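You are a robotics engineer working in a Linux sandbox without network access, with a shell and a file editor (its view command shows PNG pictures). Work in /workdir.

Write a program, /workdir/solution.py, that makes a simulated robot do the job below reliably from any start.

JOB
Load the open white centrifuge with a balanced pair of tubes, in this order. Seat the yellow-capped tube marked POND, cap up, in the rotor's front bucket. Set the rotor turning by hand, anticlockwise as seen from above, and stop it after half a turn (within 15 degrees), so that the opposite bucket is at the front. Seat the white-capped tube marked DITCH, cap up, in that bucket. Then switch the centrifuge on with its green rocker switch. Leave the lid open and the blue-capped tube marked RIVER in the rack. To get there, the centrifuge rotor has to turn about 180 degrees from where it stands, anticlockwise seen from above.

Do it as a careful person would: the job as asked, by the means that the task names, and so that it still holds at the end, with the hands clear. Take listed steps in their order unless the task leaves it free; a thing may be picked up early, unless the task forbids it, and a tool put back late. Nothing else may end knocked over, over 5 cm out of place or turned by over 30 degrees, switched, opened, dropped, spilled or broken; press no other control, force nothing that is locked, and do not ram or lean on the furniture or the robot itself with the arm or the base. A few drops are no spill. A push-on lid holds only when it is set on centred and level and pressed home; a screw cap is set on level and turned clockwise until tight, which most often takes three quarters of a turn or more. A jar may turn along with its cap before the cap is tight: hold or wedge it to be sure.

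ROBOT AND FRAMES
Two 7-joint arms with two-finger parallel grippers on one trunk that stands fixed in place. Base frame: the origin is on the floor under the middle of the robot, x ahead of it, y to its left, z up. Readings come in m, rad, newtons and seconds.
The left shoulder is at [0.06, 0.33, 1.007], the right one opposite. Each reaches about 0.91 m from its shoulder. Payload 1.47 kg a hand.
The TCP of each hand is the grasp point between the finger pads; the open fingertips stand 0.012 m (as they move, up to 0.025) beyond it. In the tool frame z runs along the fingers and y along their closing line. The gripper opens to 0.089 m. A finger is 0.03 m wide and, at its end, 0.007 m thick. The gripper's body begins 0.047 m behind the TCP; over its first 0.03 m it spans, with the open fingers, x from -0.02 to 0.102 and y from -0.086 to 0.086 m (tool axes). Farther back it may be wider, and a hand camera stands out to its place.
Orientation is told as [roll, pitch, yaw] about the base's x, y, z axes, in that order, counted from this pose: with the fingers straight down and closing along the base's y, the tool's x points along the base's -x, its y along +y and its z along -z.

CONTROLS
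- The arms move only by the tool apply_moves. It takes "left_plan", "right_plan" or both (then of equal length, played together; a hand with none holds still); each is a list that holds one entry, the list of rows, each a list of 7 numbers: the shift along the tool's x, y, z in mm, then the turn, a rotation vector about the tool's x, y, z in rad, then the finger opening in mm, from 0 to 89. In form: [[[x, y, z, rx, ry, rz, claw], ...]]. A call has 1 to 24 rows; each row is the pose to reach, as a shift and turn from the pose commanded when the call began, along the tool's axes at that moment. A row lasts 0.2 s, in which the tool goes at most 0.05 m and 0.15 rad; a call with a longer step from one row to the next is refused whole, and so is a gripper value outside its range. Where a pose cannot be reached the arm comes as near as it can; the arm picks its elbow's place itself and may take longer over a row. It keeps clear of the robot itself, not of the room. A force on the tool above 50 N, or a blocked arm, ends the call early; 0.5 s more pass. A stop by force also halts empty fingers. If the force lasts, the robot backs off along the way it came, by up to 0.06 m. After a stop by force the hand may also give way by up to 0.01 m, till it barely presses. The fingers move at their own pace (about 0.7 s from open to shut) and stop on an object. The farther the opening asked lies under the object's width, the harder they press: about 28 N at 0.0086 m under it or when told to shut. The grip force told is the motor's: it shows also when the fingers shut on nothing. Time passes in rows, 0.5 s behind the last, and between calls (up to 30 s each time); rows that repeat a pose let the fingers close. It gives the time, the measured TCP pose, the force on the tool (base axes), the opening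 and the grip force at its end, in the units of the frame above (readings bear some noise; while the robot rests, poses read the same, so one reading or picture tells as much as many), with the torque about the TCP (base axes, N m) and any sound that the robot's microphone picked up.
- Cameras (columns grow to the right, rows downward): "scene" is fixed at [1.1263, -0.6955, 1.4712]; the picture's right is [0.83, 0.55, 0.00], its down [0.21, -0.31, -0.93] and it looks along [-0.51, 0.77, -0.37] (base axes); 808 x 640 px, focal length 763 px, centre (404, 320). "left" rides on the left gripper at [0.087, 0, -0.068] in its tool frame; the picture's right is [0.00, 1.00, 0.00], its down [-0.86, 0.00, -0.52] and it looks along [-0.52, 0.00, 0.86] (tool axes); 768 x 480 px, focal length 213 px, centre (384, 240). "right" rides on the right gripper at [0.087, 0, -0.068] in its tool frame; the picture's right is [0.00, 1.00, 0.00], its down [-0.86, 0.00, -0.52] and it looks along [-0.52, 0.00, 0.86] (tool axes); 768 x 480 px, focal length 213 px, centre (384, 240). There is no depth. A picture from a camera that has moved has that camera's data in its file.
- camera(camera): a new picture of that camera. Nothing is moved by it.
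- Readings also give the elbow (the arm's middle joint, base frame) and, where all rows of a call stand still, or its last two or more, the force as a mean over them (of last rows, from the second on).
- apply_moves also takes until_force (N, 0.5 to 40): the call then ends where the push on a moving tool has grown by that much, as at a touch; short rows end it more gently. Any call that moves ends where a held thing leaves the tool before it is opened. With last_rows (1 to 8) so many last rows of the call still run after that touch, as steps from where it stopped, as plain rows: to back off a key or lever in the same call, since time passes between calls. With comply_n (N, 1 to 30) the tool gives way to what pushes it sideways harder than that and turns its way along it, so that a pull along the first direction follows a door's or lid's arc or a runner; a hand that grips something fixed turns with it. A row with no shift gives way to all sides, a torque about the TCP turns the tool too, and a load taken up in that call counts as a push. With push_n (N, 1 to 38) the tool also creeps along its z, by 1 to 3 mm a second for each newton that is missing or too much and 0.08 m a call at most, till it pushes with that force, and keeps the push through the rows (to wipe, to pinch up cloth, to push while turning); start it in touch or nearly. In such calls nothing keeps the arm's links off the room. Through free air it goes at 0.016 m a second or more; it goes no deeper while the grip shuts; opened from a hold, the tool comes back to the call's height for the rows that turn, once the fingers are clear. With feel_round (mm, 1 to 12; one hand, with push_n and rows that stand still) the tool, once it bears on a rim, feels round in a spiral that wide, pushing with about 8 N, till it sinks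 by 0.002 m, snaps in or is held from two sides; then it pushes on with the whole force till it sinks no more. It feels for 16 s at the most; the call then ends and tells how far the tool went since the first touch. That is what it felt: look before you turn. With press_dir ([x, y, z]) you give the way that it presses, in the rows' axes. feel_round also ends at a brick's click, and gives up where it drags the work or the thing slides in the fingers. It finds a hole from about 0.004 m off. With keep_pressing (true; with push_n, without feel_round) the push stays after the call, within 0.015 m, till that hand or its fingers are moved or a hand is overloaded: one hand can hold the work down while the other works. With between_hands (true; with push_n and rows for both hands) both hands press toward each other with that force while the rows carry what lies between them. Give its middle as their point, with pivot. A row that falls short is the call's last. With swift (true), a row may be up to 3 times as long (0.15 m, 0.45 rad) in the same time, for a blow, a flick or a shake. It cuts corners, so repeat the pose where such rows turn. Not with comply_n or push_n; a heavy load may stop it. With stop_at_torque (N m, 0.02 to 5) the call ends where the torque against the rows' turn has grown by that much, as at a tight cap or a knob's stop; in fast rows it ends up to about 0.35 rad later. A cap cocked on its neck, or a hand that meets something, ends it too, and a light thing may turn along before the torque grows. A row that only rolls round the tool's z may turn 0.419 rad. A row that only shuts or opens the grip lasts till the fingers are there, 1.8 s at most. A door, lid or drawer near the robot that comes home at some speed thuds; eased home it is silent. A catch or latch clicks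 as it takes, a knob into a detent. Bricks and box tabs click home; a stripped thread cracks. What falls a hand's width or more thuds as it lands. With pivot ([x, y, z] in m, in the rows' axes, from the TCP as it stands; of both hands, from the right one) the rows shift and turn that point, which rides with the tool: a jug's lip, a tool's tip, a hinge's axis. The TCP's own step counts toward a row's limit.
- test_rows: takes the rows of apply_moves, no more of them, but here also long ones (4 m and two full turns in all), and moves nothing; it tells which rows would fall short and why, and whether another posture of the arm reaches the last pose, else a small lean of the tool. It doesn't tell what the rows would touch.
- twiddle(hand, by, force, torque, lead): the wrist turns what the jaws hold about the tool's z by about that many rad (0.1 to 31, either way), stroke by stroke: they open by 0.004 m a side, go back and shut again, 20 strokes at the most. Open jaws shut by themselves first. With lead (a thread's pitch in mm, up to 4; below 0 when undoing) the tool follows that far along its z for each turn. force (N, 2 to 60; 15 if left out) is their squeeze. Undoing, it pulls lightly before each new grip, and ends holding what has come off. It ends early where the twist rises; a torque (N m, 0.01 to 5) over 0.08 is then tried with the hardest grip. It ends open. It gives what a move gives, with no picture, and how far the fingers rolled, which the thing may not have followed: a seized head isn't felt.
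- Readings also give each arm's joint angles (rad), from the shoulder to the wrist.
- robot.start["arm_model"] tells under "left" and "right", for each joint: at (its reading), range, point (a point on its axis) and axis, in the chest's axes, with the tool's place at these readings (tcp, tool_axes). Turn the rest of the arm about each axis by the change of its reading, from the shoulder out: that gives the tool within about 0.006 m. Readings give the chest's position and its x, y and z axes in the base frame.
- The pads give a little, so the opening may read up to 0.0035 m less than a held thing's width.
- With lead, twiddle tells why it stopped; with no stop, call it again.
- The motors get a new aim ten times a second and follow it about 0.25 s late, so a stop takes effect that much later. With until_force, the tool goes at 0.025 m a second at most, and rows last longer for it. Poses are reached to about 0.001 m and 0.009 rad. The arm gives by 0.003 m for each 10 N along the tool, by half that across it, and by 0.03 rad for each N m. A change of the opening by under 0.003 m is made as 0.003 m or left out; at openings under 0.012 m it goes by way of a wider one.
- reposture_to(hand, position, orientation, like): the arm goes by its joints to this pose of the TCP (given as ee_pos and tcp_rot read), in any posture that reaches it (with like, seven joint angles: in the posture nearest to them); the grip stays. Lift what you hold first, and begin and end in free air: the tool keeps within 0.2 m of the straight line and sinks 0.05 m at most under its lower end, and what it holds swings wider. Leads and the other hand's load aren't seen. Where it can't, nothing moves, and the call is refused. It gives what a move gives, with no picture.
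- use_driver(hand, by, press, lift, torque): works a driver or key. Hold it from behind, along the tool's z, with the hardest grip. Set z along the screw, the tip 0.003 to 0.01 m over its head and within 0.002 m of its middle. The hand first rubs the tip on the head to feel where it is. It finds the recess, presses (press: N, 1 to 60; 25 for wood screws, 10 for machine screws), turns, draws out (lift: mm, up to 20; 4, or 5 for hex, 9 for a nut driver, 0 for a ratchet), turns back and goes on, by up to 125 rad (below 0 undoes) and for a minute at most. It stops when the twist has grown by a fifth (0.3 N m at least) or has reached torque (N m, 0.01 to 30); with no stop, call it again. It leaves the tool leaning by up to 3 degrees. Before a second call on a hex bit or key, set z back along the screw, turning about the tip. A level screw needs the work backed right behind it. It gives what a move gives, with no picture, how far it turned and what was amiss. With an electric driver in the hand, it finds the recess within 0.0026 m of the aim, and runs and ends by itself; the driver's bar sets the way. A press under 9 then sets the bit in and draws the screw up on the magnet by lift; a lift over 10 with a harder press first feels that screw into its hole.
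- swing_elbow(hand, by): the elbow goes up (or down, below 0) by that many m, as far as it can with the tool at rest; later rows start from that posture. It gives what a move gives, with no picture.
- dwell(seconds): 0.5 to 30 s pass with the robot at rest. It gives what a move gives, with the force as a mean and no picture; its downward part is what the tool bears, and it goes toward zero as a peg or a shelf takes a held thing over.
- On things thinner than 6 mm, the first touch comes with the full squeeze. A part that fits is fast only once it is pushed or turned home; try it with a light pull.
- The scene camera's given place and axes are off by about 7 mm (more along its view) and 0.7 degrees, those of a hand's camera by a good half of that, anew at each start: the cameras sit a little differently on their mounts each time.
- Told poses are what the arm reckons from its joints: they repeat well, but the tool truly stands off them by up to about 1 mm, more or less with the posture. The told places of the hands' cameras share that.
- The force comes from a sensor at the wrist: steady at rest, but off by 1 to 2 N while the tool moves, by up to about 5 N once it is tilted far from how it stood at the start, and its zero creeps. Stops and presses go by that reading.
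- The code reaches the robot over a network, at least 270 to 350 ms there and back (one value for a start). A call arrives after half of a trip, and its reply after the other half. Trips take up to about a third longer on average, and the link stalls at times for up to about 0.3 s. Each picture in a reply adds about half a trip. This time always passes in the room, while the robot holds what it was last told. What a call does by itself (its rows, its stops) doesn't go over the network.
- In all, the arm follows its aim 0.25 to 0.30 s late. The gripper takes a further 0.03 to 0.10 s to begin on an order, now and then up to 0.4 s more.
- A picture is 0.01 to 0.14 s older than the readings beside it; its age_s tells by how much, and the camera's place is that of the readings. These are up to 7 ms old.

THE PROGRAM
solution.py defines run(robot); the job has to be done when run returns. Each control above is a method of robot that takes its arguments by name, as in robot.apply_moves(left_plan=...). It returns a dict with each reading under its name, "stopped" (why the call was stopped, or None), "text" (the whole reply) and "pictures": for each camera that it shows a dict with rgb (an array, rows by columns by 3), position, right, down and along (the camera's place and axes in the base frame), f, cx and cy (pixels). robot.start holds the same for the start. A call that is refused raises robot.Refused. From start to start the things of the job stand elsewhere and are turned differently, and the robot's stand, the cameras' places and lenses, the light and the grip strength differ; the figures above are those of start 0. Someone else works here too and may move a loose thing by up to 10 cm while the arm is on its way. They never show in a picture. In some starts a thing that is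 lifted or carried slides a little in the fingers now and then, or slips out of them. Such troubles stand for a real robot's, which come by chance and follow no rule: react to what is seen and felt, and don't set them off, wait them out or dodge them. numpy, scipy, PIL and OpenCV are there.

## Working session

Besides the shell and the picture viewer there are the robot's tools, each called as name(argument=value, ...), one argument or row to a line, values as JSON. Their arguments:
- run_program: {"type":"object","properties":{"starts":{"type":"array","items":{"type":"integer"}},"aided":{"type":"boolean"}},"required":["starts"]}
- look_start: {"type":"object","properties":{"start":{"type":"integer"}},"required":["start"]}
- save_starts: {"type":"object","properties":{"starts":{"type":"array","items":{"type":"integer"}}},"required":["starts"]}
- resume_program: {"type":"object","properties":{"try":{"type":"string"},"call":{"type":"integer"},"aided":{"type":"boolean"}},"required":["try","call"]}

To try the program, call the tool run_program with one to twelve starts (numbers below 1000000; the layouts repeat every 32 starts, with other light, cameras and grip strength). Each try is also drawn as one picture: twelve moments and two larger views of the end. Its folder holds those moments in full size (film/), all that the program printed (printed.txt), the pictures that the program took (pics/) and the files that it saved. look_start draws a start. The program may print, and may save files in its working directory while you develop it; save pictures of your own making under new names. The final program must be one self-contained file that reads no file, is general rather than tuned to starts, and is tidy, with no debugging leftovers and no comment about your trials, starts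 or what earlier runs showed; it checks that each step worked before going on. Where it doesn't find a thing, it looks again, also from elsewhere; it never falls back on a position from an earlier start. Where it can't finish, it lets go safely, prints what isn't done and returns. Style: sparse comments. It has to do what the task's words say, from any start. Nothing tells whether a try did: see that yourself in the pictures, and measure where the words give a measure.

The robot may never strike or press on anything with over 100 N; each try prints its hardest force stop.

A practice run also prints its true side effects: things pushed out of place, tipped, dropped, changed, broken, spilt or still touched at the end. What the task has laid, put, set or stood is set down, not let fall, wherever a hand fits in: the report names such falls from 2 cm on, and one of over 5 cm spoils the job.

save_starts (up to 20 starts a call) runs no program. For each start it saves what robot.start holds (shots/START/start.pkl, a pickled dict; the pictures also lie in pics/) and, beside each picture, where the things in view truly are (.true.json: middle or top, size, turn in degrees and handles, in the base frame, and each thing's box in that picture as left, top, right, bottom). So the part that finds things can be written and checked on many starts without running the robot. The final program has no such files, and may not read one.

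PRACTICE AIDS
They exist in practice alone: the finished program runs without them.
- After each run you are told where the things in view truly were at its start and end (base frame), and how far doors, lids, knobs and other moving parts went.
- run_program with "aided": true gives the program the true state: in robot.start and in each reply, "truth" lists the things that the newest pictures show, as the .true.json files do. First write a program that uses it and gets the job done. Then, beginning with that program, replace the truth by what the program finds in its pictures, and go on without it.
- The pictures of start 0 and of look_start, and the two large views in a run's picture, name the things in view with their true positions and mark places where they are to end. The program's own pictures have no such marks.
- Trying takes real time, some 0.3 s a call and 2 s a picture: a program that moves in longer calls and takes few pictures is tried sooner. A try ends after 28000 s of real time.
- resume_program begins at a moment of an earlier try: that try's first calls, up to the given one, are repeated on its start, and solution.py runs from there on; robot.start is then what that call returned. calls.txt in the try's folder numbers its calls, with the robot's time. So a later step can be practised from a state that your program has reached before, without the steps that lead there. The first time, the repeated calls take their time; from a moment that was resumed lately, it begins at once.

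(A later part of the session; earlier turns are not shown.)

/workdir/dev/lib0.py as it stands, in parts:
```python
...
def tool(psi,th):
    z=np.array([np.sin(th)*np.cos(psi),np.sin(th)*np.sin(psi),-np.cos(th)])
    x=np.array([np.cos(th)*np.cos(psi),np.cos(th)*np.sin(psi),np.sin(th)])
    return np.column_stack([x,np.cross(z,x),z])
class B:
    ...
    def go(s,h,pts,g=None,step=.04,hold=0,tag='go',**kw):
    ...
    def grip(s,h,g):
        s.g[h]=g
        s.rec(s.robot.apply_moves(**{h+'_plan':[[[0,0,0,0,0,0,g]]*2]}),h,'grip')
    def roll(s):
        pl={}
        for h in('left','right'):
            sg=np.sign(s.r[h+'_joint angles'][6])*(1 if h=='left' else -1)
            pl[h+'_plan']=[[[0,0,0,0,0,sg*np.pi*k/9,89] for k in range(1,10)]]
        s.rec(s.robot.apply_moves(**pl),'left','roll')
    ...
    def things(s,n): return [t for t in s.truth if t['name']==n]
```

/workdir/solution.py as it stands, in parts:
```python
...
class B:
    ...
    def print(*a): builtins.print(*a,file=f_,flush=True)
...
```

run_program(
  starts=[2,34,9,10,11,12,13,14,15,16],
  aided=true,
)

```text
start 2: the program ran to its end; ended at 36 s after 18 calls; force stops 0; side effects: tube pond is still touched; picture: runs/008_start2/film.png
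truly, at the start (base frame, m): centrifuge tube middle [0.598, -0.109, 0.973], turned -90.0 degrees; centrifuge rotor middle [0.89, 0.22, 1.041], turned to 0.0 degrees (shut 0.0, open 180.0); centrifuge tube middle [0.598, -0.193, 0.973], turned -90.0 degrees; centrifuge back bucket top [1.0, 0.22, 1.02], turned -90.0 degrees; centrifuge power switch middle [0.626, 0.055, 0.975], turned to -7.0 degrees (shut -7.0, open 7.0); centrifuge tube middle [0.598, -0.067, 0.973], turned -90.0 degrees; centrifuge stop button middle [0.618, 0.13, 0.968], slid to -0.0 (shut 0.0, open 0.004); tube rack middle [0.598, -0.13, 0.935], turned -90.0 degrees; centrifuge start button middle [0.618, 0.19, 0.968], slid to -0.0 (shut 0.0, open 0.004); centrifuge time dial middle [0.612, 0.29, 0.972], turned to 0.0 degrees (shut 0.0, open 180.0); centrifuge speed dial middle [0.62, 0.38, 0.978], turned to 0.0 degrees (shut 0.0, open 180.0)
truly, at the end (base frame, m): centrifuge tube middle [0.518, -0.111, 1.094], turned -99.0 degrees; centrifuge rotor middle [0.89, 0.22, 1.041], turned to 0.0 degrees (shut 0.0, open 180.0); centrifuge tube middle [0.598, -0.193, 0.973], turned -90.0 degrees; centrifuge back bucket top [1.0, 0.22, 1.02], turned -90.0 degrees; centrifuge power switch middle [0.626, 0.055, 0.975], turned to -7.0 degrees (shut -7.0, open 7.0); centrifuge tube middle [0.598, -0.067, 0.973], turned -89.0 degrees; tube rack middle [0.598, -0.13, 0.935], turned -90.0 degrees; centrifuge stop button middle [0.618, 0.13, 0.968], slid to -0.0 (shut 0.0, open 0.004); photometer wavelength dial middle [0.693, -0.355, 0.975], turned to 0.0 degrees (shut 0.0, open 240.0); centrifuge start button middle [0.618, 0.19, 0.968], slid to -0.0 (shut 0.0, open 0.004); centrifuge time dial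 middle [0.612, 0.29, 0.972], turned to 0.0 degrees (shut 0.0, open 180.0); centrifuge speed dial middle [0.62, 0.38, 0.978], turned to 0.0 degrees (shut 0.0, open 180.0); photometer zero button middle [0.685, -0.46, 0.961], slid to -0.0 (shut 0.0, open 0.004)
truly, parts that move: centrifuge rotor turns from 0 (shut) to 180 (open) degrees: 0 at the start, 0 to 0 on the way, 0 at the end; centrifuge power switch turns from -7 (shut) to 7 (open) degrees: -7 at the start, -7 to -7 on the way, -7 at the end; centrifuge stop button slides from 0 (shut) to 4 (open) mm: -0 at the start, -0 to -0 on the way, -0 at the end; centrifuge start button slides from 0 (shut) to 4 (open) mm: -0 at the start, -0 to -0 on the way, -0 at the end; centrifuge time dial turns from 0 (shut) to 180 (open) degrees: 0 at the start, 0 to 0 on the way, 0 at the end; centrifuge speed dial turns from 0 (shut) to 180 (open) degrees: 0 at the start, 0 to 0 on the way, 0 at the end; photometer wavelength dial turns from 0 (shut) to 240 (open) degrees: 0 at the start, 0 to 0 on the way, 0 at the end; photometer zero button slides from 0 (shut) to 4 (open) mm: -0 at the start, -0 to -0 on the way, -0 at the end

start 34: the program ran to its end; ended at 33 s after 18 calls; force stops 0; side effects: tube pond is still touched; picture: runs/008_start34/film.png
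truly, at the start (base frame, m): centrifuge tube middle [0.598, -0.109, 0.973], turned -90.0 degrees; centrifuge rotor middle [0.89, 0.22, 1.041], turned to 0.0 degrees (shut 0.0, open 180.0); centrifuge tube middle [0.598, -0.193, 0.973], turned -90.0 degrees; centrifuge back bucket top [1.0, 0.22, 1.02], turned -90.0 degrees; centrifuge power switch middle [0.626, 0.055, 0.975], turned to -7.0 degrees (shut -7.0, open 7.0); centrifuge tube middle [0.598, -0.067, 0.973], turned -90.0 degrees; tube rack middle [0.598, -0.13, 0.935], turned -90.0 degrees; centrifuge stop button middle [0.618, 0.13, 0.968], slid to -0.0 (shut 0.0, open 0.004); centrifuge start button middle [0.618, 0.19, 0.968], slid to -0.0 (shut 0.0, open 0.004); centrifuge time dial middle [0.612, 0.29, 0.972], turned to 0.0 degrees (shut 0.0, open 180.0); centrifuge speed dial middle [0.62, 0.38, 0.978], turned to 0.0 degrees (shut 0.0, open 180.0)
truly, at the end (base frame, m): centrifuge tube middle [0.518, -0.109, 1.093], turned -90.0 degrees; centrifuge rotor middle [0.89, 0.22, 1.041], turned to 0.0 degrees (shut 0.0, open 180.0); centrifuge tube middle [0.598, -0.193, 0.973], turned -90.0 degrees; centrifuge back bucket top [1.0, 0.22, 1.02], turned -90.0 degrees; centrifuge power switch middle [0.626, 0.055, 0.975], turned to -7.0 degrees (shut -7.0, open 7.0); centrifuge tube middle [0.598, -0.067, 0.973], turned -90.0 degrees; tube rack middle [0.598, -0.13, 0.935], turned -90.0 degrees; centrifuge stop button middle [0.618, 0.13, 0.968], slid to -0.0 (shut 0.0, open 0.004); photometer wavelength dial middle [0.693, -0.355, 0.975], turned to 0.0 degrees (shut 0.0, open 240.0); centrifuge start button middle [0.618, 0.19, 0.968], slid to -0.0 (shut 0.0, open 0.004); centrifuge time dial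 middle [0.612, 0.29, 0.972], turned to 0.0 degrees (shut 0.0, open 180.0); centrifuge speed dial middle [0.62, 0.38, 0.978], turned to 0.0 degrees (shut 0.0, open 180.0); photometer zero button middle [0.685, -0.46, 0.961], slid to -0.0 (shut 0.0, open 0.004)
truly, parts that move: centrifuge rotor turns from 0 (shut) to 180 (open) degrees: 0 at the start, 0 to 0 on the way, 0 at the end; centrifuge power switch turns from -7 (shut) to 7 (open) degrees: -7 at the start, -7 to -7 on the way, -7 at the end; centrifuge stop button slides from 0 (shut) to 4 (open) mm: -0 at the start, -0 to -0 on the way, -0 at the end; centrifuge start button slides from 0 (shut) to 4 (open) mm: -0 at the start, -0 to -0 on the way, -0 at the end; centrifuge time dial turns from 0 (shut) to 180 (open) degrees: 0 at the start, 0 to 0 on the way, 0 at the end; centrifuge speed dial turns from 0 (shut) to 180 (open) degrees: 0 at the start, 0 to 0 on the way, 0 at the end; photometer wavelength dial turns from 0 (shut) to 240 (open) degrees: 0 at the start, 0 to 0 on the way, 0 at the end; photometer zero button slides from 0 (shut) to 4 (open) mm: -0 at the start, -0 to -0 on the way, -0 at the end

start 9: the program ran to its end; ended at 36 s after 18 calls; force stops 0; side effects: tube pond is still touched; picture: runs/008_start9/film.png
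truly, at the start (base frame, m): centrifuge tube middle [0.745, -0.109, 0.973], turned -90.0 degrees; centrifuge rotor middle [0.89, 0.22, 1.041], turned to 0.0 degrees (shut 0.0, open 180.0); centrifuge tube middle [0.745, -0.193, 0.973], turned -90.0 degrees; centrifuge back bucket top [1.0, 0.22, 1.02], turned -90.0 degrees; centrifuge power switch middle [0.626, 0.055, 0.975], turned to -7.0 degrees (shut -7.0, open 7.0); centrifuge start button middle [0.618, 0.19, 0.968], slid to -0.0 (shut 0.0, open 0.004); centrifuge stop button middle [0.618, 0.13, 0.968], slid to -0.0 (shut 0.0, open 0.004); centrifuge time dial middle [0.612, 0.29, 0.972], turned to 0.0 degrees (shut 0.0, open 180.0); centrifuge speed dial middle [0.62, 0.38, 0.978], turned to 0.0 degrees (shut 0.0, open 180.0)
truly, at the end (base frame, m): centrifuge tube middle [0.667, -0.11, 1.095], turned -90.0 degrees; centrifuge front bucket top [0.78, 0.22, 1.02], turned -90.0 degrees; centrifuge rotor middle [0.89, 0.22, 1.041], turned to 0.0 degrees (shut 0.0, open 180.0); centrifuge tube middle [0.745, -0.193, 0.973], turned -90.0 degrees; centrifuge back bucket top [1.0, 0.22, 1.02], turned -90.0 degrees; centrifuge power switch middle [0.626, 0.055, 0.975], turned to -7.0 degrees (shut -7.0, open 7.0); centrifuge tube middle [0.745, -0.067, 0.973], turned -89.0 degrees; tube rack middle [0.745, -0.13, 0.935], turned -90.0 degrees; centrifuge stop button middle [0.618, 0.13, 0.968], slid to -0.0 (shut 0.0, open 0.004); photometer wavelength dial middle [0.693, -0.355, 0.975], turned to 0.0 degrees (shut 0.0, open 240.0); centrifuge start button middle [0.618, 0.19, 0.968], slid to -0.0 (shut 0.0, open 0.004); photometer lid middle [0.852, -0.401, 1.049], turned to -0.0 degrees (shut 0.0, open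 100.0); tip box lid middle [1.0, -0.13, 0.962], turned -95.0 degrees; photometer zero button middle [0.685, -0.46, 0.961], slid to -0.0 (shut 0.0, open 0.004); centrifuge time dial middle [0.612, 0.29, 0.972], turned to 0.0 degrees (shut 0.0, open 180.0); pipette tip box middle [1.0, -0.13, 0.936], turned -95.0 degrees
truly, parts that move: centrifuge rotor turns from 0 (shut) to 180 (open) degrees: 0 at the start, 0 to 0 on the way, 0 at the end; centrifuge power switch turns from -7 (shut) to 7 (open) degrees: -7 at the start, -7 to -7 on the way, -7 at the end; centrifuge start button slides from 0 (shut) to 4 (open) mm: -0 at the start, -0 to -0 on the way, -0 at the end; centrifuge stop button slides from 0 (shut) to 4 (open) mm: -0 at the start, -0 to -0 on the way, -0 at the end; centrifuge time dial turns from 0 (shut) to 180 (open) degrees: 0 at the start, 0 to 0 on the way, 0 at the end; centrifuge speed dial turns from 0 (shut) to 180 (open) degrees: 0 at the start, 0 to 0 on the way, 0 at the end; photometer wavelength dial turns from 0 (shut) to 240 (open) degrees: 0 at the start, 0 to 0 on the way, 0 at the end; photometer lid turns from 0 (shut) to 100 (open) degrees: -0 at the start, -0 to -0 on the way, -0 at the end

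start 10: the program ran to its end; ended at 33 s after 18 calls; force stops 0; side effects: tube pond is still touched; picture: runs/008_start10/film.png
truly, at the start (base frame, m): centrifuge tube middle [0.508, -0.059, 0.973], turned -90.0 degrees; centrifuge front bucket top [0.73, 0.27, 1.02], turned -90.0 degrees; centrifuge rotor middle [0.84, 0.27, 1.041], turned to 0.0 degrees (shut 0.0, open 180.0); centrifuge tube middle [0.508, -0.143, 0.973], turned -90.0 degrees; centrifuge back bucket top [0.95, 0.27, 1.02], turned -90.0 degrees; centrifuge power switch middle [0.576, 0.105, 0.975], turned to -7.0 degrees (shut -7.0, open 7.0); centrifuge tube middle [0.508, -0.017, 0.973], turned -90.0 degrees; centrifuge stop button middle [0.568, 0.18, 0.968], slid to -0.0 (shut 0.0, open 0.004); centrifuge start button middle [0.568, 0.24, 0.968], slid to -0.0 (shut 0.0, open 0.004); tube rack middle [0.508, -0.08, 0.935], turned -90.0 degrees; centrifuge time dial middle [0.562, 0.34, 0.972], turned to 0.0 degrees (shut 0.0, open 180.0); centrifuge speed dial middle [0.57, 0.43, 0.978], turned to 0.0 degrees (shut 0.0, open 180.0)
truly, at the end (base frame, m): centrifuge tube middle [0.427, -0.058, 1.092], turned -90.0 degrees; centrifuge front bucket top [0.73, 0.27, 1.02], turned -90.0 degrees; centrifuge rotor middle [0.84, 0.27, 1.041], turned to 0.0 degrees (shut 0.0, open 180.0); centrifuge tube middle [0.508, -0.143, 0.973], turned -90.0 degrees; centrifuge back bucket top [0.95, 0.27, 1.02], turned -90.0 degrees; centrifuge power switch middle [0.576, 0.105, 0.975], turned to -7.0 degrees (shut -7.0, open 7.0); centrifuge tube middle [0.508, -0.017, 0.973], turned -91.0 degrees; tube rack middle [0.508, -0.08, 0.935], turned -90.0 degrees; centrifuge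 stop button middle [0.568, 0.18, 0.968], slid to -0.0 (shut 0.0, open 0.004); centrifuge start button middle [0.568, 0.24, 0.968], slid to -0.0 (shut 0.0, open 0.004); photometer wavelength dial middle [0.643, -0.305, 0.975], turned to 0.0 degrees (shut 0.0, open 240.0); centrifuge time dial middle [0.562, 0.34, 0.972], turned to 0.0 degrees (shut 0.0, open 180.0); centrifuge speed dial middle [0.57, 0.43, 0.978], turned to 0.0 degrees (shut 0.0, open 180.0)
truly, parts that move: centrifuge rotor turns from 0 (shut) to 180 (open) degrees: 0 at the start, 0 to 0 on the way, 0 at the end; centrifuge power switch turns from -7 (shut) to 7 (open) degrees: -7 at the start, -7 to -7 on the way, -7 at the end; centrifuge stop button slides from 0 (shut) to 4 (open) mm: -0 at the start, -0 to -0 on the way, -0 at the end; centrifuge start button slides from 0 (shut) to 4 (open) mm: -0 at the start, -0 to -0 on the way, -0 at the end; centrifuge time dial turns from 0 (shut) to 180 (open) degrees: 0 at the start, 0 to 0 on the way, 0 at the end; centrifuge speed dial turns from 0 (shut) to 180 (open) degrees: 0 at the start, 0 to 0 on the way, 0 at the end; photometer wavelength dial turns from 0 (shut) to 240 (open) degrees: 0 at the start, 0 to 0 on the way, 0 at the end; photometer zero button slides from 0 (shut) to 4 (open) mm: -0 at the start, -0 to -0 on the way, -0 at the end

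start 11: the program ran to its end; ended at 33 s after 18 calls; force stops 0; side effects: tube pond is still touched; picture: runs/008_start11/film.png
truly, at the start (base frame, m): centrifuge tube middle [0.655, -0.059, 0.973], turned -90.0 degrees; centrifuge rotor middle [0.84, 0.27, 1.041], turned to 0.0 degrees (shut 0.0, open 180.0); centrifuge tube middle [0.655, -0.143, 0.973], turned -90.0 degrees; centrifuge back bucket top [0.95, 0.27, 1.02], turned -90.0 degrees; centrifuge power switch middle [0.576, 0.105, 0.975], turned to -7.0 degrees (shut -7.0, open 7.0); centrifuge tube middle [0.655, -0.017, 0.973], turned -90.0 degrees; tube rack middle [0.655, -0.08, 0.935], turned -90.0 degrees; photometer wavelength dial middle [0.643, -0.305, 0.975], turned to 0.0 degrees (shut 0.0, open 240.0); centrifuge stop button middle [0.568, 0.18, 0.968], slid to -0.0 (shut 0.0, open 0.004)
truly, at the end (base frame, m): centrifuge tube middle [0.575, -0.058, 1.092], turned -90.0 degrees; centrifuge rotor middle [0.84, 0.27, 1.041], turned to 0.0 degrees (shut 0.0, open 180.0); centrifuge tube middle [0.655, -0.143, 0.973], turned -90.0 degrees; centrifuge back bucket top [0.95, 0.27, 1.02], turned -90.0 degrees; centrifuge power switch middle [0.576, 0.105, 0.975], turned to -7.0 degrees (shut -7.0, open 7.0); centrifuge tube middle [0.655, -0.017, 0.973], turned -90.0 degrees; tube rack middle [0.655, -0.08, 0.935], turned -90.0 degrees; centrifuge stop button middle [0.568, 0.18, 0.968], slid to -0.0 (shut 0.0, open 0.004); photometer wavelength dial middle [0.643, -0.305, 0.975], turned to 0.0 degrees (shut 0.0, open 240.0); centrifuge start button middle [0.568, 0.24, 0.968], slid to -0.0 (shut 0.0, open 0.004); photometer lid middle [0.802, -0.351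, 1.049], turned to -0.0 degrees (shut 0.0, open 100.0); photometer zero button middle [0.635, -0.41, 0.961], slid to -0.0 (shut 0.0, open 0.004); tip box lid middle [0.95, -0.08, 0.962], turned -95.0 degrees; centrifuge time dial middle [0.562, 0.34, 0.972], turned to 0.0 degrees (shut 0.0, open 180.0); pipette tip box middle [0.95, -0.08, 0.936], turned -95.0 degrees
truly, parts that move: centrifuge rotor turns from 0 (shut) to 180 (open) degrees: 0 at the start, 0 to 0 on the way, 0 at the end; centrifuge power switch turns from -7 (shut) to 7 (open) degrees: -7 at the start, -7 to -7 on the way, -7 at the end; photometer wavelength dial turns from 0 (shut) to 240 (open) degrees: 0 at the start, 0 to 0 on the way, 0 at the end; centrifuge stop button slides from 0 (shut) to 4 (open) mm: -0 at the start, -0 to -0 on the way, -0 at the end; photometer lid turns from 0 (shut) to 100 (open) degrees: -0 at the start, -0 to -0 on the way, -0 at the end; centrifuge start button slides from 0 (shut) to 4 (open) mm: -0 at the start, -0 to -0 on the way, -0 at the end; photometer zero button slides from 0 (shut) to 4 (open) mm: -0 at the start, -0 to -0 on the way, -0 at the end; centrifuge time dial turns from 0 (shut) to 180 (open) degrees: 0 at the start, 0 to 0 on the way, 0 at the end

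start 12: the program ran to its end; ended at 33 s after 18 calls; force stops 0; side effects: tube pond is still touched; picture: runs/008_start12/film.png
truly, at the start (base frame, m): centrifuge tube middle [0.59, -0.109, 0.973], turned -90.0 degrees; centrifuge rotor middle [0.89, 0.22, 1.041], turned to 0.0 degrees (shut 0.0, open 180.0); centrifuge tube middle [0.59, -0.193, 0.973], turned -90.0 degrees; centrifuge power switch middle [0.626, 0.055, 0.975], turned to -7.0 degrees (shut -7.0, open 7.0); centrifuge stop button middle [0.618, 0.13, 0.968], slid to -0.0 (shut 0.0, open 0.004); centrifuge start button middle [0.618, 0.19, 0.968], slid to -0.0 (shut 0.0, open 0.004); centrifuge time dial middle [0.612, 0.29, 0.972], turned to 0.0 degrees (shut 0.0, open 180.0); centrifuge tube middle [0.59, -0.067, 0.973], turned -90.0 degrees; centrifuge speed dial middle [0.62, 0.38, 0.978], turned to 0.0 degrees (shut 0.0, open 180.0); tube rack middle [0.59, -0.13, 0.935], turned -90.0 degrees
truly, at the end (base frame, m): centrifuge tube middle [0.508, -0.112, 1.092], turned -84.0 degrees; centrifuge rotor middle [0.89, 0.22, 1.041], turned to 0.0 degrees (shut 0.0, open 180.0); centrifuge tube middle [0.59, -0.193, 0.973], turned -90.0 degrees; centrifuge back bucket top [1.0, 0.22, 1.02], turned -90.0 degrees; centrifuge power switch middle [0.626, 0.055, 0.975], turned to -7.0 degrees (shut -7.0, open 7.0); centrifuge tube middle [0.59, -0.067, 0.973], turned -89.0 degrees; tube rack middle [0.59, -0.13, 0.935], turned -90.0 degrees; centrifuge stop button middle [0.618, 0.13, 0.968], slid to -0.0 (shut 0.0, open 0.004); photometer wavelength dial middle [0.693, -0.355, 0.975], turned to 0.0 degrees (shut 0.0, open 240.0); centrifuge start button middle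 [0.618, 0.19, 0.968], slid to -0.0 (shut 0.0, open 0.004); centrifuge time dial middle [0.612, 0.29, 0.972], turned to 0.0 degrees (shut 0.0, open 180.0); centrifuge speed dial middle [0.62, 0.38, 0.978], turned to 0.0 degrees (shut 0.0, open 180.0); photometer zero button middle [0.685, -0.46, 0.961], slid to -0.0 (shut 0.0, open 0.004)
truly, parts that move: centrifuge rotor turns from 0 (shut) to 180 (open) degrees: 0 at the start, 0 to 0 on the way, 0 at the end; centrifuge power switch turns from -7 (shut) to 7 (open) degrees: -7 at the start, -7 to -7 on the way, -7 at the end; centrifuge stop button slides from 0 (shut) to 4 (open) mm: -0 at the start, -0 to -0 on the way, -0 at the end; centrifuge start button slides from 0 (shut) to 4 (open) mm: -0 at the start, -0 to -0 on the way, -0 at the end; centrifuge time dial turns from 0 (shut) to 180 (open) degrees: 0 at the start, 0 to 0 on the way, 0 at the end; centrifuge speed dial turns from 0 (shut) to 180 (open) degrees: 0 at the start, 0 to 0 on the way, 0 at the end; photometer wavelength dial turns from 0 (shut) to 240 (open) degrees: 0 at the start, 0 to 0 on the way, 0 at the end; photometer zero button slides from 0 (shut) to 4 (open) mm: -0 at the start, -0 to -0 on the way, -0 at the end

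start 13: the program ran to its end; ended at 32 s after 18 calls; force stops 0; side effects: tube pond is still touched; picture: runs/008_start13/film.png
truly, at the start (base frame, m): centrifuge tube middle [0.64, -0.159, 0.973], turned -90.0 degrees; centrifuge rotor middle [0.84, 0.17, 1.041], turned to 0.0 degrees (shut 0.0, open 180.0); centrifuge tube middle [0.64, -0.243, 0.973], turned -90.0 degrees; centrifuge back bucket top [0.95, 0.17, 1.02], turned -90.0 degrees; centrifuge power switch middle [0.576, 0.005, 0.975], turned to -7.0 degrees (shut -7.0, open 7.0); centrifuge start button middle [0.568, 0.14, 0.968], slid to -0.0 (shut 0.0, open 0.004); centrifuge stop button middle [0.568, 0.08, 0.968], slid to -0.0 (shut 0.0, open 0.004); centrifuge time dial middle [0.562, 0.24, 0.972], turned to 0.0 degrees (shut 0.0, open 180.0); centrifuge speed dial middle [0.57, 0.33, 0.978], turned to 0.0 degrees (shut 0.0, open 180.0); centrifuge tube middle [0.64, -0.117, 0.973], turned -90.0 degrees; tube rack middle [0.64, -0.18, 0.935], turned -90.0 degrees
truly, at the end (base frame, m): centrifuge tube middle [0.56, -0.159, 1.093], turned -90.0 degrees; centrifuge rotor middle [0.84, 0.17, 1.041], turned to 0.0 degrees (shut 0.0, open 180.0); centrifuge tube middle [0.64, -0.243, 0.973], turned -90.0 degrees; centrifuge power switch middle [0.576, 0.005, 0.975], turned to -7.0 degrees (shut -7.0, open 7.0); centrifuge tube middle [0.64, -0.117, 0.973], turned -90.0 degrees; tube rack middle [0.64, -0.18, 0.935], turned -90.0 degrees; centrifuge stop button middle [0.568, 0.08, 0.968], slid to -0.0 (shut 0.0, open 0.004); centrifuge start button middle [0.568, 0.14, 0.968], slid to -0.0 (shut 0.0, open 0.004); photometer wavelength dial middle [0.643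, -0.405, 0.975], turned to 0.0 degrees (shut 0.0, open 240.0); centrifuge time dial middle [0.562, 0.24, 0.972], turned to 0.0 degrees (shut 0.0, open 180.0); centrifuge speed dial middle [0.57, 0.33, 0.978], turned to 0.0 degrees (shut 0.0, open 180.0); photometer lid middle [0.802, -0.451, 1.049], turned to -0.0 degrees (shut 0.0, open 100.0); photometer zero button middle [0.635, -0.51, 0.961], slid to -0.0 (shut 0.0, open 0.004); tip box lid middle [0.95, -0.18, 0.962], turned -95.0 degrees
truly, parts that move: centrifuge rotor turns from 0 (shut) to 180 (open) degrees: 0 at the start, 0 to 0 on the way, 0 at the end; centrifuge power switch turns from -7 (shut) to 7 (open) degrees: -7 at the start, -7 to -7 on the way, -7 at the end; centrifuge start button slides from 0 (shut) to 4 (open) mm: -0 at the start, -0 to -0 on the way, -0 at the end; centrifuge stop button slides from 0 (shut) to 4 (open) mm: -0 at the start, -0 to -0 on the way, -0 at the end; centrifuge time dial turns from 0 (shut) to 180 (open) degrees: 0 at the start, 0 to 0 on the way, 0 at the end; centrifuge speed dial turns from 0 (shut) to 180 (open) degrees: 0 at the start, 0 to 0 on the way, 0 at the end; photometer wavelength dial turns from 0 (shut) to 240 (open) degrees: 0 at the start, 0 to 0 on the way, 0 at the end; photometer lid turns from 0 (shut) to 100 (open) degrees: -0 at the start, -0 to -0 on the way, -0 at the end

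start 14: the program ran to its end; ended at 33 s after 18 calls; force stops 0; side effects: tube pond is still touched; picture: runs/008_start14/film.png
truly, at the start (base frame, m): centrifuge tube middle [0.632, -0.059, 0.973], turned -90.0 degrees; centrifuge rotor middle [0.84, 0.27, 1.041], turned to 0.0 degrees (shut 0.0, open 180.0); centrifuge tube middle [0.632, -0.143, 0.973], turned -90.0 degrees; centrifuge back bucket top [0.95, 0.27, 1.02], turned -90.0 degrees; centrifuge power switch middle [0.576, 0.105, 0.975], turned to -7.0 degrees (shut -7.0, open 7.0); centrifuge stop button middle [0.568, 0.18, 0.968], slid to -0.0 (shut 0.0, open 0.004); centrifuge start button middle [0.568, 0.24, 0.968], slid to -0.0 (shut 0.0, open 0.004); centrifuge time dial middle [0.562, 0.34, 0.972], turned to 0.0 degrees (shut 0.0, open 180.0); centrifuge tube middle [0.632, -0.017, 0.973], turned -90.0 degrees; centrifuge speed dial middle [0.57, 0.43, 0.978], turned to 0.0 degrees (shut 0.0, open 180.0)
truly, at the end (base frame, m): centrifuge tube middle [0.553, -0.059, 1.094], turned -90.0 degrees; centrifuge rotor middle [0.84, 0.27, 1.041], turned to 0.0 degrees (shut 0.0, open 180.0); centrifuge tube middle [0.632, -0.143, 0.973], turned -90.0 degrees; centrifuge back bucket top [0.95, 0.27, 1.02], turned -90.0 degrees; centrifuge power switch middle [0.576, 0.105, 0.975], turned to -7.0 degrees (shut -7.0, open 7.0); centrifuge tube middle [0.632, -0.017, 0.973], turned -90.0 degrees; tube rack middle [0.632, -0.08, 0.935], turned -90.0 degrees; centrifuge stop button middle [0.568, 0.18, 0.968], slid to -0.0 (shut 0.0, open 0.004); photometer wavelength dial middle [0.643, -0.305, 0.975], turned to 0.0 degrees (shut 0.0, open 240.0); centrifuge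 start button middle [0.568, 0.24, 0.968], slid to -0.0 (shut 0.0, open 0.004); photometer lid middle [0.802, -0.351, 1.049], turned to -0.0 degrees (shut 0.0, open 100.0); centrifuge time dial middle [0.562, 0.34, 0.972], turned to 0.0 degrees (shut 0.0, open 180.0); photometer zero button middle [0.635, -0.41, 0.961], slid to -0.0 (shut 0.0, open 0.004); tip box lid middle [0.95, -0.08, 0.962], turned -95.0 degrees; centrifuge speed dial middle [0.57, 0.43, 0.978], turned to 0.0 degrees (shut 0.0, open 180.0)
truly, parts that move: centrifuge rotor turns from 0 (shut) to 180 (open) degrees: 0 at the start, 0 to 0 on the way, 0 at the end; centrifuge power switch turns from -7 (shut) to 7 (open) degrees: -7 at the start, -7 to -7 on the way, -7 at the end; centrifuge stop button slides from 0 (shut) to 4 (open) mm: -0 at the start, -0 to -0 on the way, -0 at the end; centrifuge start button slides from 0 (shut) to 4 (open) mm: -0 at the start, -0 to -0 on the way, -0 at the end; centrifuge time dial turns from 0 (shut) to 180 (open) degrees: 0 at the start, 0 to 0 on the way, 0 at the end; centrifuge speed dial turns from 0 (shut) to 180 (open) degrees: 0 at the start, 0 to 0 on the way, 0 at the end; photometer wavelength dial turns from 0 (shut) to 240 (open) degrees: 0 at the start, 0 to 0 on the way, 0 at the end; photometer lid turns from 0 (shut) to 100 (open) degrees: -0 at the start, -0 to -0 on the way, -0 at the end

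start 15: the program ran to its end; ended at 36 s after 18 calls; force stops 0; side effects: tube pond is still touched; picture: runs/008_start15/film.png
truly, at the start (base frame, m): centrifuge tube middle [0.775, -0.159, 0.973], turned -90.0 degrees; centrifuge rotor middle [0.89, 0.17, 1.041], turned to 0.0 degrees (shut 0.0, open 180.0); centrifuge tube middle [0.775, -0.243, 0.973], turned -90.0 degrees; centrifuge back bucket top [1.0, 0.17, 1.02], turned -90.0 degrees; centrifuge power switch middle [0.626, 0.005, 0.975], turned to -7.0 degrees (shut -7.0, open 7.0); centrifuge time dial middle [0.612, 0.24, 0.972], turned to 0.0 degrees (shut 0.0, open 180.0); centrifuge start button middle [0.618, 0.14, 0.968], slid to -0.0 (shut 0.0, open 0.004); centrifuge stop button middle [0.618, 0.08, 0.968], slid to -0.0 (shut 0.0, open 0.004); centrifuge speed dial middle [0.62, 0.33, 0.978], turned to 0.0 degrees (shut 0.0, open 180.0)
truly, at the end (base frame, m): centrifuge tube middle [0.695, -0.16, 1.092], turned -90.0 degrees; centrifuge front bucket top [0.78, 0.17, 1.02], turned -90.0 degrees; centrifuge rotor middle [0.89, 0.17, 1.041], turned to 0.0 degrees (shut 0.0, open 180.0); centrifuge tube middle [0.775, -0.243, 0.973], turned -90.0 degrees; centrifuge back bucket top [1.0, 0.17, 1.02], turned -90.0 degrees; centrifuge power switch middle [0.626, 0.005, 0.975], turned to -7.0 degrees (shut -7.0, open 7.0); centrifuge tube middle [0.775, -0.117, 0.973], turned -90.0 degrees; tube rack middle [0.775, -0.18, 0.935], turned -90.0 degrees; photometer wavelength dial middle [0.693, -0.405, 0.975], turned to 0.0 degrees (shut 0.0, open 240.0); centrifuge stop button middle [0.618, 0.08, 0.968], slid to -0.0 (shut 0.0, open 0.004); photometer lid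 middle [0.852, -0.451, 1.049], turned to -0.0 degrees (shut 0.0, open 100.0); centrifuge start button middle [0.618, 0.14, 0.968], slid to -0.0 (shut 0.0, open 0.004); tip box lid middle [1.0, -0.18, 0.962], turned -95.0 degrees; pipette tip box middle [1.0, -0.18, 0.936], turned -95.0 degrees; photometer zero button middle [0.685, -0.51, 0.961], slid to -0.0 (shut 0.0, open 0.004); centrifuge time dial middle [0.612, 0.24, 0.972], turned to 0.0 degrees (shut 0.0, open 180.0)
truly, parts that move: centrifuge rotor turns from 0 (shut) to 180 (open) degrees: 0 at the start, 0 to 0 on the way, 0 at the end; centrifuge power switch turns from -7 (shut) to 7 (open) degrees: -7 at the start, -7 to -7 on the way, -7 at the end; centrifuge time dial turns from 0 (shut) to 180 (open) degrees: 0 at the start, 0 to 0 on the way, 0 at the end; centrifuge start button slides from 0 (shut) to 4 (open) mm: -0 at the start, -0 to -0 on the way, -0 at the end; centrifuge stop button slides from 0 (shut) to 4 (open) mm: -0 at the start, -0 to -0 on the way, -0 at the end; centrifuge speed dial turns from 0 (shut) to 180 (open) degrees: 0 at the start, 0 to 0 on the way, 0 at the end; photometer wavelength dial turns from 0 (shut) to 240 (open) degrees: 0 at the start, 0 to 0 on the way, 0 at the end; photometer lid turns from 0 (shut) to 100 (open) degrees: -0 at the start, -0 to -0 on the way, -0 at the end

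start 16: the program ran to its end; ended at 38 s after 18 calls; force stops 0; side effects: tube pond is still touched; picture: runs/008_start16/film.png
truly, at the start (base frame, m): centrifuge tube middle [0.775, -0.159, 0.973], turned -90.0 degrees; centrifuge front bucket top [0.73, 0.17, 1.02], turned -90.0 degrees; centrifuge rotor middle [0.84, 0.17, 1.041], turned to 0.0 degrees (shut 0.0, open 180.0); centrifuge tube middle [0.775, -0.243, 0.973], turned -90.0 degrees; centrifuge back bucket top [0.95, 0.17, 1.02], turned -90.0 degrees; centrifuge power switch middle [0.576, 0.005, 0.975], turned to -7.0 degrees (shut -7.0, open 7.0); photometer read button middle [0.635, -0.58, 0.961], slid to -0.0 (shut 0.0, open 0.004); photometer power switch middle [0.646, -0.67, 0.97], turned to 7.0 degrees (shut -7.0, open 7.0); photometer zero button middle [0.635, -0.51, 0.961], slid to -0.0 (shut 0.0, open 0.004); cuvette middle [0.59, -0.796, 0.939], turned -90.0 degrees; cuvette middle [0.59, -0.832, 0.939], turned -90.0 degrees; photometer wavelength dial middle [0.643, -0.405, 0.975], turned to 0.0 degrees (shut 0.0, open 240.0); centrifuge start button middle [0.568, 0.14, 0.968], slid to -0.0 (shut 0.0, open 0.004); centrifuge stop button middle [0.568, 0.08, 0.968], slid to -0.0 (shut 0.0, open 0.004); centrifuge time dial middle [0.562, 0.24, 0.972], turned to 0.0 degrees (shut 0.0, open 180.0); cuvette middle [0.59, -0.868, 0.939], turned -90.0 degrees
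truly, at the end (base frame, m): centrifuge tube middle [0.695, -0.159, 1.093], turned -98.0 degrees; centrifuge front bucket top [0.73, 0.17, 1.02], turned -90.0 degrees; centrifuge rotor middle [0.84, 0.17, 1.041], turned to 0.0 degrees (shut 0.0, open 180.0); centrifuge tube middle [0.775, -0.243, 0.973], turned -90.0 degrees; centrifuge back bucket top [0.95, 0.17, 1.02], turned -90.0 degrees; centrifuge power switch middle [0.576, 0.005, 0.975], turned to -7.0 degrees (shut -7.0, open 7.0); centrifuge tube middle [0.775, -0.117, 0.973], turned -90.0 degrees; tube rack middle [0.775, -0.18, 0.935], turned -90.0 degrees; photometer wavelength dial middle [0.643, -0.405, 0.975], turned to 0.0 degrees (shut 0.0, open 240.0); tip box lid middle [0.95, -0.18, 0.962], turned -95.0 degrees; centrifuge stop button middle [0.568, 0.08, 0.968], slid to -0.0 (shut 0.0, open 0.004); photometer lid middle [0.802, -0.451, 1.049], turned to -0.0 degrees (shut 0.0, open 100.0); pipette tip box middle [0.95, -0.18, 0.936], turned -95.0 degrees; centrifuge start button middle [0.568, 0.14, 0.968], slid to -0.0 (shut 0.0, open 0.004); photometer zero button middle [0.635, -0.51, 0.961], slid to -0.0 (shut 0.0, open 0.004); centrifuge time dial middle [0.562, 0.24, 0.972], turned to 0.0 degrees (shut 0.0, open 180.0)
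truly, parts that move: centrifuge rotor turns from 0 (shut) to 180 (open) degrees: 0 at the start, 0 to 0 on the way, 0 at the end; centrifuge power switch turns from -7 (shut) to 7 (open) degrees: -7 at the start, -7 to -7 on the way, -7 at the end; photometer read button slides from 0 (shut) to 4 (open) mm: -0 at the start, -0 to -0 on the way, -0 at the end; photometer power switch turns from -7 (shut) to 7 (open) degrees: 7 at the start, 7 to 7 on the way, 7 at the end; photometer zero button slides from 0 (shut) to 4 (open) mm: -0 at the start, -0 to -0 on the way, -0 at the end; photometer wavelength dial turns from 0 (shut) to 240 (open) degrees: 0 at the start, 0 to 0 on the way, 0 at the end; centrifuge start button slides from 0 (shut) to 4 (open) mm: -0 at the start, -0 to -0 on the way, -0 at the end; centrifuge stop button slides from 0 (shut) to 4 (open) mm: -0 at the start, -0 to -0 on the way, -0 at the end
```

```bash
cd /workdir; for s in 2 34 9 10 11 12 13 14 15 16; do echo "== $s" $(grep REL runs/008_start$s/log.txt | python3 -c "
import sys,re
for l in sys.stdin:
    v=[float(x) for x in re.findall(r'-?\d+\.\d*|-?\d+',l)]
    print('(%.0f %.0f %.0f|%d %.1f)'%(v[1]*1e3,v[2]*1e3,v[3]*1e3,v[4],v[5]*1e3),end=' ')
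"); grep -h "{'" runs/008_start$s/log.txt | cut -c1-250; done
```

```text
== 2 (9 -0 -51|0 20.0) (9 1 -51|0 20.0) (8 0 -52|1 20.0) (8 0 -51|1 19.7) (8 -0 -52|1 19.7) (8 -2 -51|3 19.7)
== 34 (8 -1 -52|0 20.0) (8 -1 -52|0 20.0) (8 -0 -52|0 20.0) (8 -0 -52|0 20.0) (8 -1 -51|0 20.0) (8 0 -52|0 20.0)
== 9 (9 -1 -51|2 19.9) (9 -1 -50|1 19.9) (9 -1 -50|1 19.9) (9 -0 -50|2 19.9) (10 -0 -50|1 19.9) (10 -0 -50|1 19.9)
== 10 (8 0 -52|0 19.9) (8 1 -53|1 19.9) (8 0 -52|0 19.9) (8 0 -52|0 19.9) (8 1 -52|0 19.9) (8 1 -52|0 19.9)
== 11 (8 1 -52|0 20.0) (8 1 -52|0 20.0) (8 2 -52|0 20.0) (8 1 -52|0 20.0) (8 1 -52|0 20.0) (8 1 -51|0 20.0)
== 12 (8 -0 -52|0 20.0) (8 -0 -52|1 20.0) (8 0 -52|1 20.0) (8 -1 -52|1 20.0) (8 -1 -51|3 19.7) (6 -3 -53|5 19.7)
== 13 (8 0 -52|1 19.9) (8 0 -51|1 19.9) (8 1 -51|1 19.9) (9 0 -52|1 19.9) (9 1 -51|1 19.9) (8 0 -51|1 19.9)
== 14 (8 0 -52|1 20.0) (9 -0 -52|1 20.0) (8 0 -51|1 20.0) (9 -0 -51|1 20.0) (9 -0 -52|1 20.0) (9 1 -51|1 20.0)
== 15 (9 -0 -52|0 20.0) (8 -1 -52|0 20.0) (9 -0 -52|0 20.0) (9 -1 -51|0 20.0) (9 -1 -52|0 20.0) (9 -0 -52|0 20.0)
== 16 (9 -0 -51|0 19.9) (8 0 -51|0 19.9) (9 0 -50|0 19.9) (9 0 -51|0 19.9) (9 0 -51|0 19.9) (8 0 -52|1 19.6)
```

```bash
cd /workdir
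cat dev/lib0.py > solution.py; cat >> solution.py <<'E'
def run(robot):
    global print
    f_=open('log.txt','w'); import builtins
    def print(*a): builtins.print(*a,file=f_,flush=True)
    b=B(robot); Z=np.array([0,0,1.]); h='left'; log=[]
    C=np.array(b.things('centrifuge rotor')[0]['centre'])*[1,1,0]
    ts=[np.array(t['centre']) for t in b.things('centrifuge tube')]
    b.roll()
    b.go('right',[([.35,-.35,1.25],tool(0,D(55)))])
    def look(tag):
        r=b.look(h); log.append((tag,{k:v for k,v in b.r.items() if k!='pictures'},r))
    for k,th,ps in((0,68,-10),(1,68,-25)):
        R=tool(D(ps),D(th)); f=np.array([np.cos(D(ps)),np.sin(D(ps)),0])
        Y=ts[k]+.046*Z-.01*R[:,2]
        b.go(h,[(Y+.15*Z-.02*f,R),(Y+.05*Z-.0*f,R)],34); look('above')
        b.go(h,[(Y+.03*Z-.03*f,R),(Y-.03*f,R),(Y,R)],step=.02); look('at'); b.grip(h,0); look('grip')
        b.go(h,[(Y+.1*Z,R)],step=.015); look('lift')
        R2=tool(D(-8),D(th))
        def at(x,y,z): return C+[x,y,z+.105]-.01*R2[:,2]
        b.go(h,[(Y+.22*Z,R),(at(-.185,-.05,1.135),R2),(at(-.185,0,1.12),R2)],step=.03); look('rim')
        b.go(h,[(at(-.15,0,1.12),R2)],step=.03); look('floor')
        b.go(h,[(at(-.11,0,1.12),R2),(at(-.11,0,1.095),R2)],step=.03); look('bucket')
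        b.go(h,[(at(-.11,0,1.015),R2)],step=.005,until_force=4); look('in'); b.look('scene')
        b.go(h,[(at(-.11,0,1.135),R2),(Y+.22*Z,R),(Y+.08*Z,R)],step=.025)
        b.go(h,[(Y,R)],step=.005,until_force=4); b.grip(h,34)
        b.go(h,[(Y-.03*f,R),(Y+.1*Z-.03*f,R)])
    pickle.dump(log,open('log.pkl','wb'))
E
```

```text
(no output)
```

run_program(
  starts=[0],
  aided=true,
)

```text
start 0: the program ran to its end; ended at 99 s after 46 calls; force stops 0; side effects: none; picture: runs/009_start0/film.png
truly, at the start (base frame, m): centrifuge tube middle [0.64, -0.138, 0.973], turned -90.0 degrees; centrifuge rotor middle [0.89, 0.22, 1.041], turned to 0.0 degrees (shut 0.0, open 180.0); centrifuge tube middle [0.64, -0.222, 0.973], turned -90.0 degrees; centrifuge power switch middle [0.626, 0.055, 0.975], turned to -7.0 degrees (shut -7.0, open 7.0); centrifuge tube middle [0.64, -0.096, 0.973], turned -90.0 degrees; tube rack middle [0.64, -0.159, 0.935], turned -90.0 degrees
truly, at the end (base frame, m): centrifuge tube middle [0.716, -0.038, 0.919], turned 46.0 degrees; centrifuge rotor middle [0.89, 0.22, 1.041], turned to 0.1 degrees (shut 0.0, open 180.0); centrifuge tube middle [0.642, -0.222, 0.973], turned -90.0 degrees; centrifuge back bucket top [1.0, 0.22, 1.02], turned -90.0 degrees; centrifuge power switch middle [0.626, 0.055, 0.975], turned to -7.0 degrees (shut -7.0, open 7.0); centrifuge tube middle [0.64, -0.096, 0.973], turned -91.0 degrees; tube rack middle [0.64, -0.159, 0.935], turned -90.0 degrees; photometer wavelength dial middle [0.693, -0.355, 0.975], turned to 0.0 degrees (shut 0.0, open 240.0); photometer zero button middle [0.685, -0.46, 0.961], slid to -0.0 (shut 0.0, open 0.004); photometer lid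 middle [0.852, -0.401, 1.049], turned to -0.0 degrees (shut 0.0, open 100.0); photometer read button middle [0.685, -0.53, 0.961], slid to -0.0 (shut 0.0, open 0.004); spectrophotometer middle [0.83, -0.48, 0.99], turned -90.0 degrees; tip box lid middle [1.0, -0.13, 0.962], turned -95.0 degrees; pipette tip box middle [1.0, -0.13, 0.936], turned -95.0 degrees
truly, parts that move: centrifuge rotor turns from 0 (shut) to 180 (open) degrees: 0 at the start, 0 to 0.1 on the way, 0.1 at the end; centrifuge power switch turns from -7 (shut) to 7 (open) degrees: -7 at the start, -7 to -7 on the way, -7 at the end; photometer wavelength dial turns from 0 (shut) to 240 (open) degrees: 0 at the start, 0 to 0 on the way, 0 at the end; centrifuge stop button slides from 0 (shut) to 4 (open) mm: -0 at the start, -0 to -0 on the way, -0 at the end; centrifuge start button slides from 0 (shut) to 4 (open) mm: -0 at the start, -0 to -0 on the way, -0 at the end; photometer lid turns from 0 (shut) to 100 (open) degrees: -0 at the start, -0 to -0 on the way, -0 at the end; photometer zero button slides from 0 (shut) to 4 (open) mm: -0 at the start, -0 to -0 on the way, -0 at the end; photometer read button slides from 0 (shut) to 4 (open) mm: -0 at the start, -0 to -0 on the way, -0 at the end
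```

```bash
cd /workdir; python3 - <<'E'
import pickle, numpy as np, cv2
from scipy.spatial.transform import Rotation as Ro
np.set_printoptions(precision=4,suppress=True)
L=pickle.load(open('runs/009_start0/log.pkl','rb'))
ims=[]
for i,(tag,r,c) in enumerate(L):
    p=c['pictures']['left']; R=Ro.from_euler('xyz',r['left_tcp_rot']).as_matrix()@np.diag([-1,1,-1.])
    t=[t for t in c['truth'] if t['name']=='centrifuge tube'][0 if i<8 else 1]
    print(tag,r['left_ee_pos'],R.T@(p['position']-r['left_ee_pos']),R.T@p['along'],t['centre'],t['tilt'],r['left_grip_width'],r['left_wrist_force'],r['left_joint angles'][3:] if i%4==0 else '',(r['stopped'] or '')[:20])
    if tag in('grip','lift','rim','floor','bucket'): ims.append(cv2.resize(p['rgb'][260:420,335:450],None,fx=2.5,fy=2.5,interpolation=cv2.INTER_CUBIC))
print(c.keys())
cv2.imwrite('/tmp/a.png',np.vstack([np.hstack(ims[:5]),np.hstack(ims[5:])])[...,::-1])
E
grep -n "stopped\|reach\|heard" runs/009_start0/log.txt | cut -c1-200
```

```text
above [0.6309, -0.1366, 1.0742] [ 0.0856  0.     -0.0679] [-0.5202 -0.0039  0.854 ] [0.64, -0.138, 0.973] 0 0.0344 [-2.7, -0.1, 0.3] [1.602, -1.777, 0.789, 1.761] 
at [0.6312, -0.1362, 1.0227] [ 0.0852  0.0007 -0.0682] [-0.5191 -0.0019  0.8547] [0.64, -0.138, 0.973] 0 0.0344 [-2.8, 0.2, 0.2]  
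grip [0.6307, -0.1363, 1.0224] [ 0.0859  0.0003 -0.068 ] [-0.5187 -0.0016  0.8549] [0.64, -0.138, 0.973] 0 0.0196 [-2.6, 0.2, 0.3]  
lift [0.6312, -0.1366, 1.1227] [ 0.0858 -0.0004 -0.0678] [-0.5186 -0.0002  0.855 ] [0.641, -0.138, 1.073] 0 0.0196 [-2.7, 0.2, -0.1]  
rim [0.6975, 0.2208, 1.2296] [ 0.0857  0.0004 -0.0684] [-0.5187 -0.0001  0.855 ] [0.706, 0.219, 1.181] 2 0.0196 [-2.6, 0.2, -0.1] [1.974, -0.072, 0.017, 0.096] 
floor [0.7303, 0.2212, 1.228] [ 0.0856 -0.0003 -0.0681] [-0.518  -0.0018  0.8554] [0.739, 0.22, 1.179] 1 0.0196 [-2.7, 0.0, -0.2]  
bucket [0.7721, 0.2231, 1.2043] [ 0.0856  0.0008 -0.0689] [-0.518  -0.0039  0.8553] [0.78, 0.221, 1.155] 2 0.0196 [-2.2, 1.0, -0.4]  
in [0.7696, 0.2214, 1.128] [ 0.0861  0.     -0.0684] [-0.5179 -0.0009  0.8554] [0.778, 0.22, 1.079] 1 0.0196 [-2.7, 0.0, 0.6]  stopped in row 17 (l
above [0.6313, -0.2183, 1.073] [ 0.0856  0.0004 -0.0679] [-0.52   -0.0019  0.8542] [0.64, -0.222, 0.973] 0 0.034 [-2.0, 0.1, 0.1] [1.37, -1.71, 0.468, 1.621] 
at [0.6317, -0.2185, 1.0231] [ 0.0851  0.0004 -0.0681] [-0.517  0.     0.856] [0.64, -0.222, 0.973] 0 0.034 [-2.3, 0.3, -0.2]  
grip [0.6313, -0.2184, 1.0228] [ 0.0857  0.0002 -0.0677] [-0.5186  0.0001  0.8549] [0.64, -0.222, 0.973] 0 0.0199 [-2.2, 0.3, 0.0]  
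lift [0.6319, -0.2179, 1.1229] [ 0.0853  0.0003 -0.0677] [-0.5188 -0.0005  0.8549] [0.641, -0.222, 1.073] 0 0.0199 [-2.1, 0.2, -0.5]  
rim [0.6977, 0.2225, 1.2282] [ 0.085   0.0009 -0.0669] [-0.5187  0.0017  0.855 ] [0.708, 0.22, 1.178] 0 0.0199 [-2.7, 0.0, 0.0] [1.97, -0.127, 0.024, 0.143] 
floor [0.7317, 0.2199, 1.2278] [ 0.0851  0.     -0.0682] [-0.5196 -0.0007  0.8545] [0.741, 0.219, 1.178] 0 0.0199 [-2.8, 0.2, 0.3]  
bucket [0.7705, 0.22, 1.2037] [ 0.0858  0.0004 -0.0682] [-0.52   -0.0018  0.8542] [0.78, 0.218, 1.154] 0 0.0199 [-2.9, 0.4, 0.0]  
in [0.7704, 0.2225, 1.1284] [ 0.086   0.0006 -0.0684] [-0.5194 -0.0023  0.8546] [0.78, 0.221, 1.079] 0 0.0199 [-2.5, 0.0, 0.9]  stopped in row 16 (l
dict_keys(['stopped', 'text', 'taken', 'truth', 'pictures'])
17:go 34.6 left stopped in row 17 (left hand): the force on the tool changed by as much as was asked; the commanded pose now lies on the row's line, as far along as the tool got [0.7696, 0.2214, 1.128
20:go 40.7 left stopped in row 20 (left hand): the held thing left the tool; the commanded pose is now the measured one [0.6472, -0.098, 1.2453] F [-2.6, 0.5, 0.0] w 0.0 21.1 {'heard': 'thud', 'stoppe
39:go 81.5 left stopped in row 16 (left hand): the force on the tool changed by as much as was asked; the commanded pose now lies on the row's line, as far along as the tool got [0.7704, 0.2225, 1.128
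```

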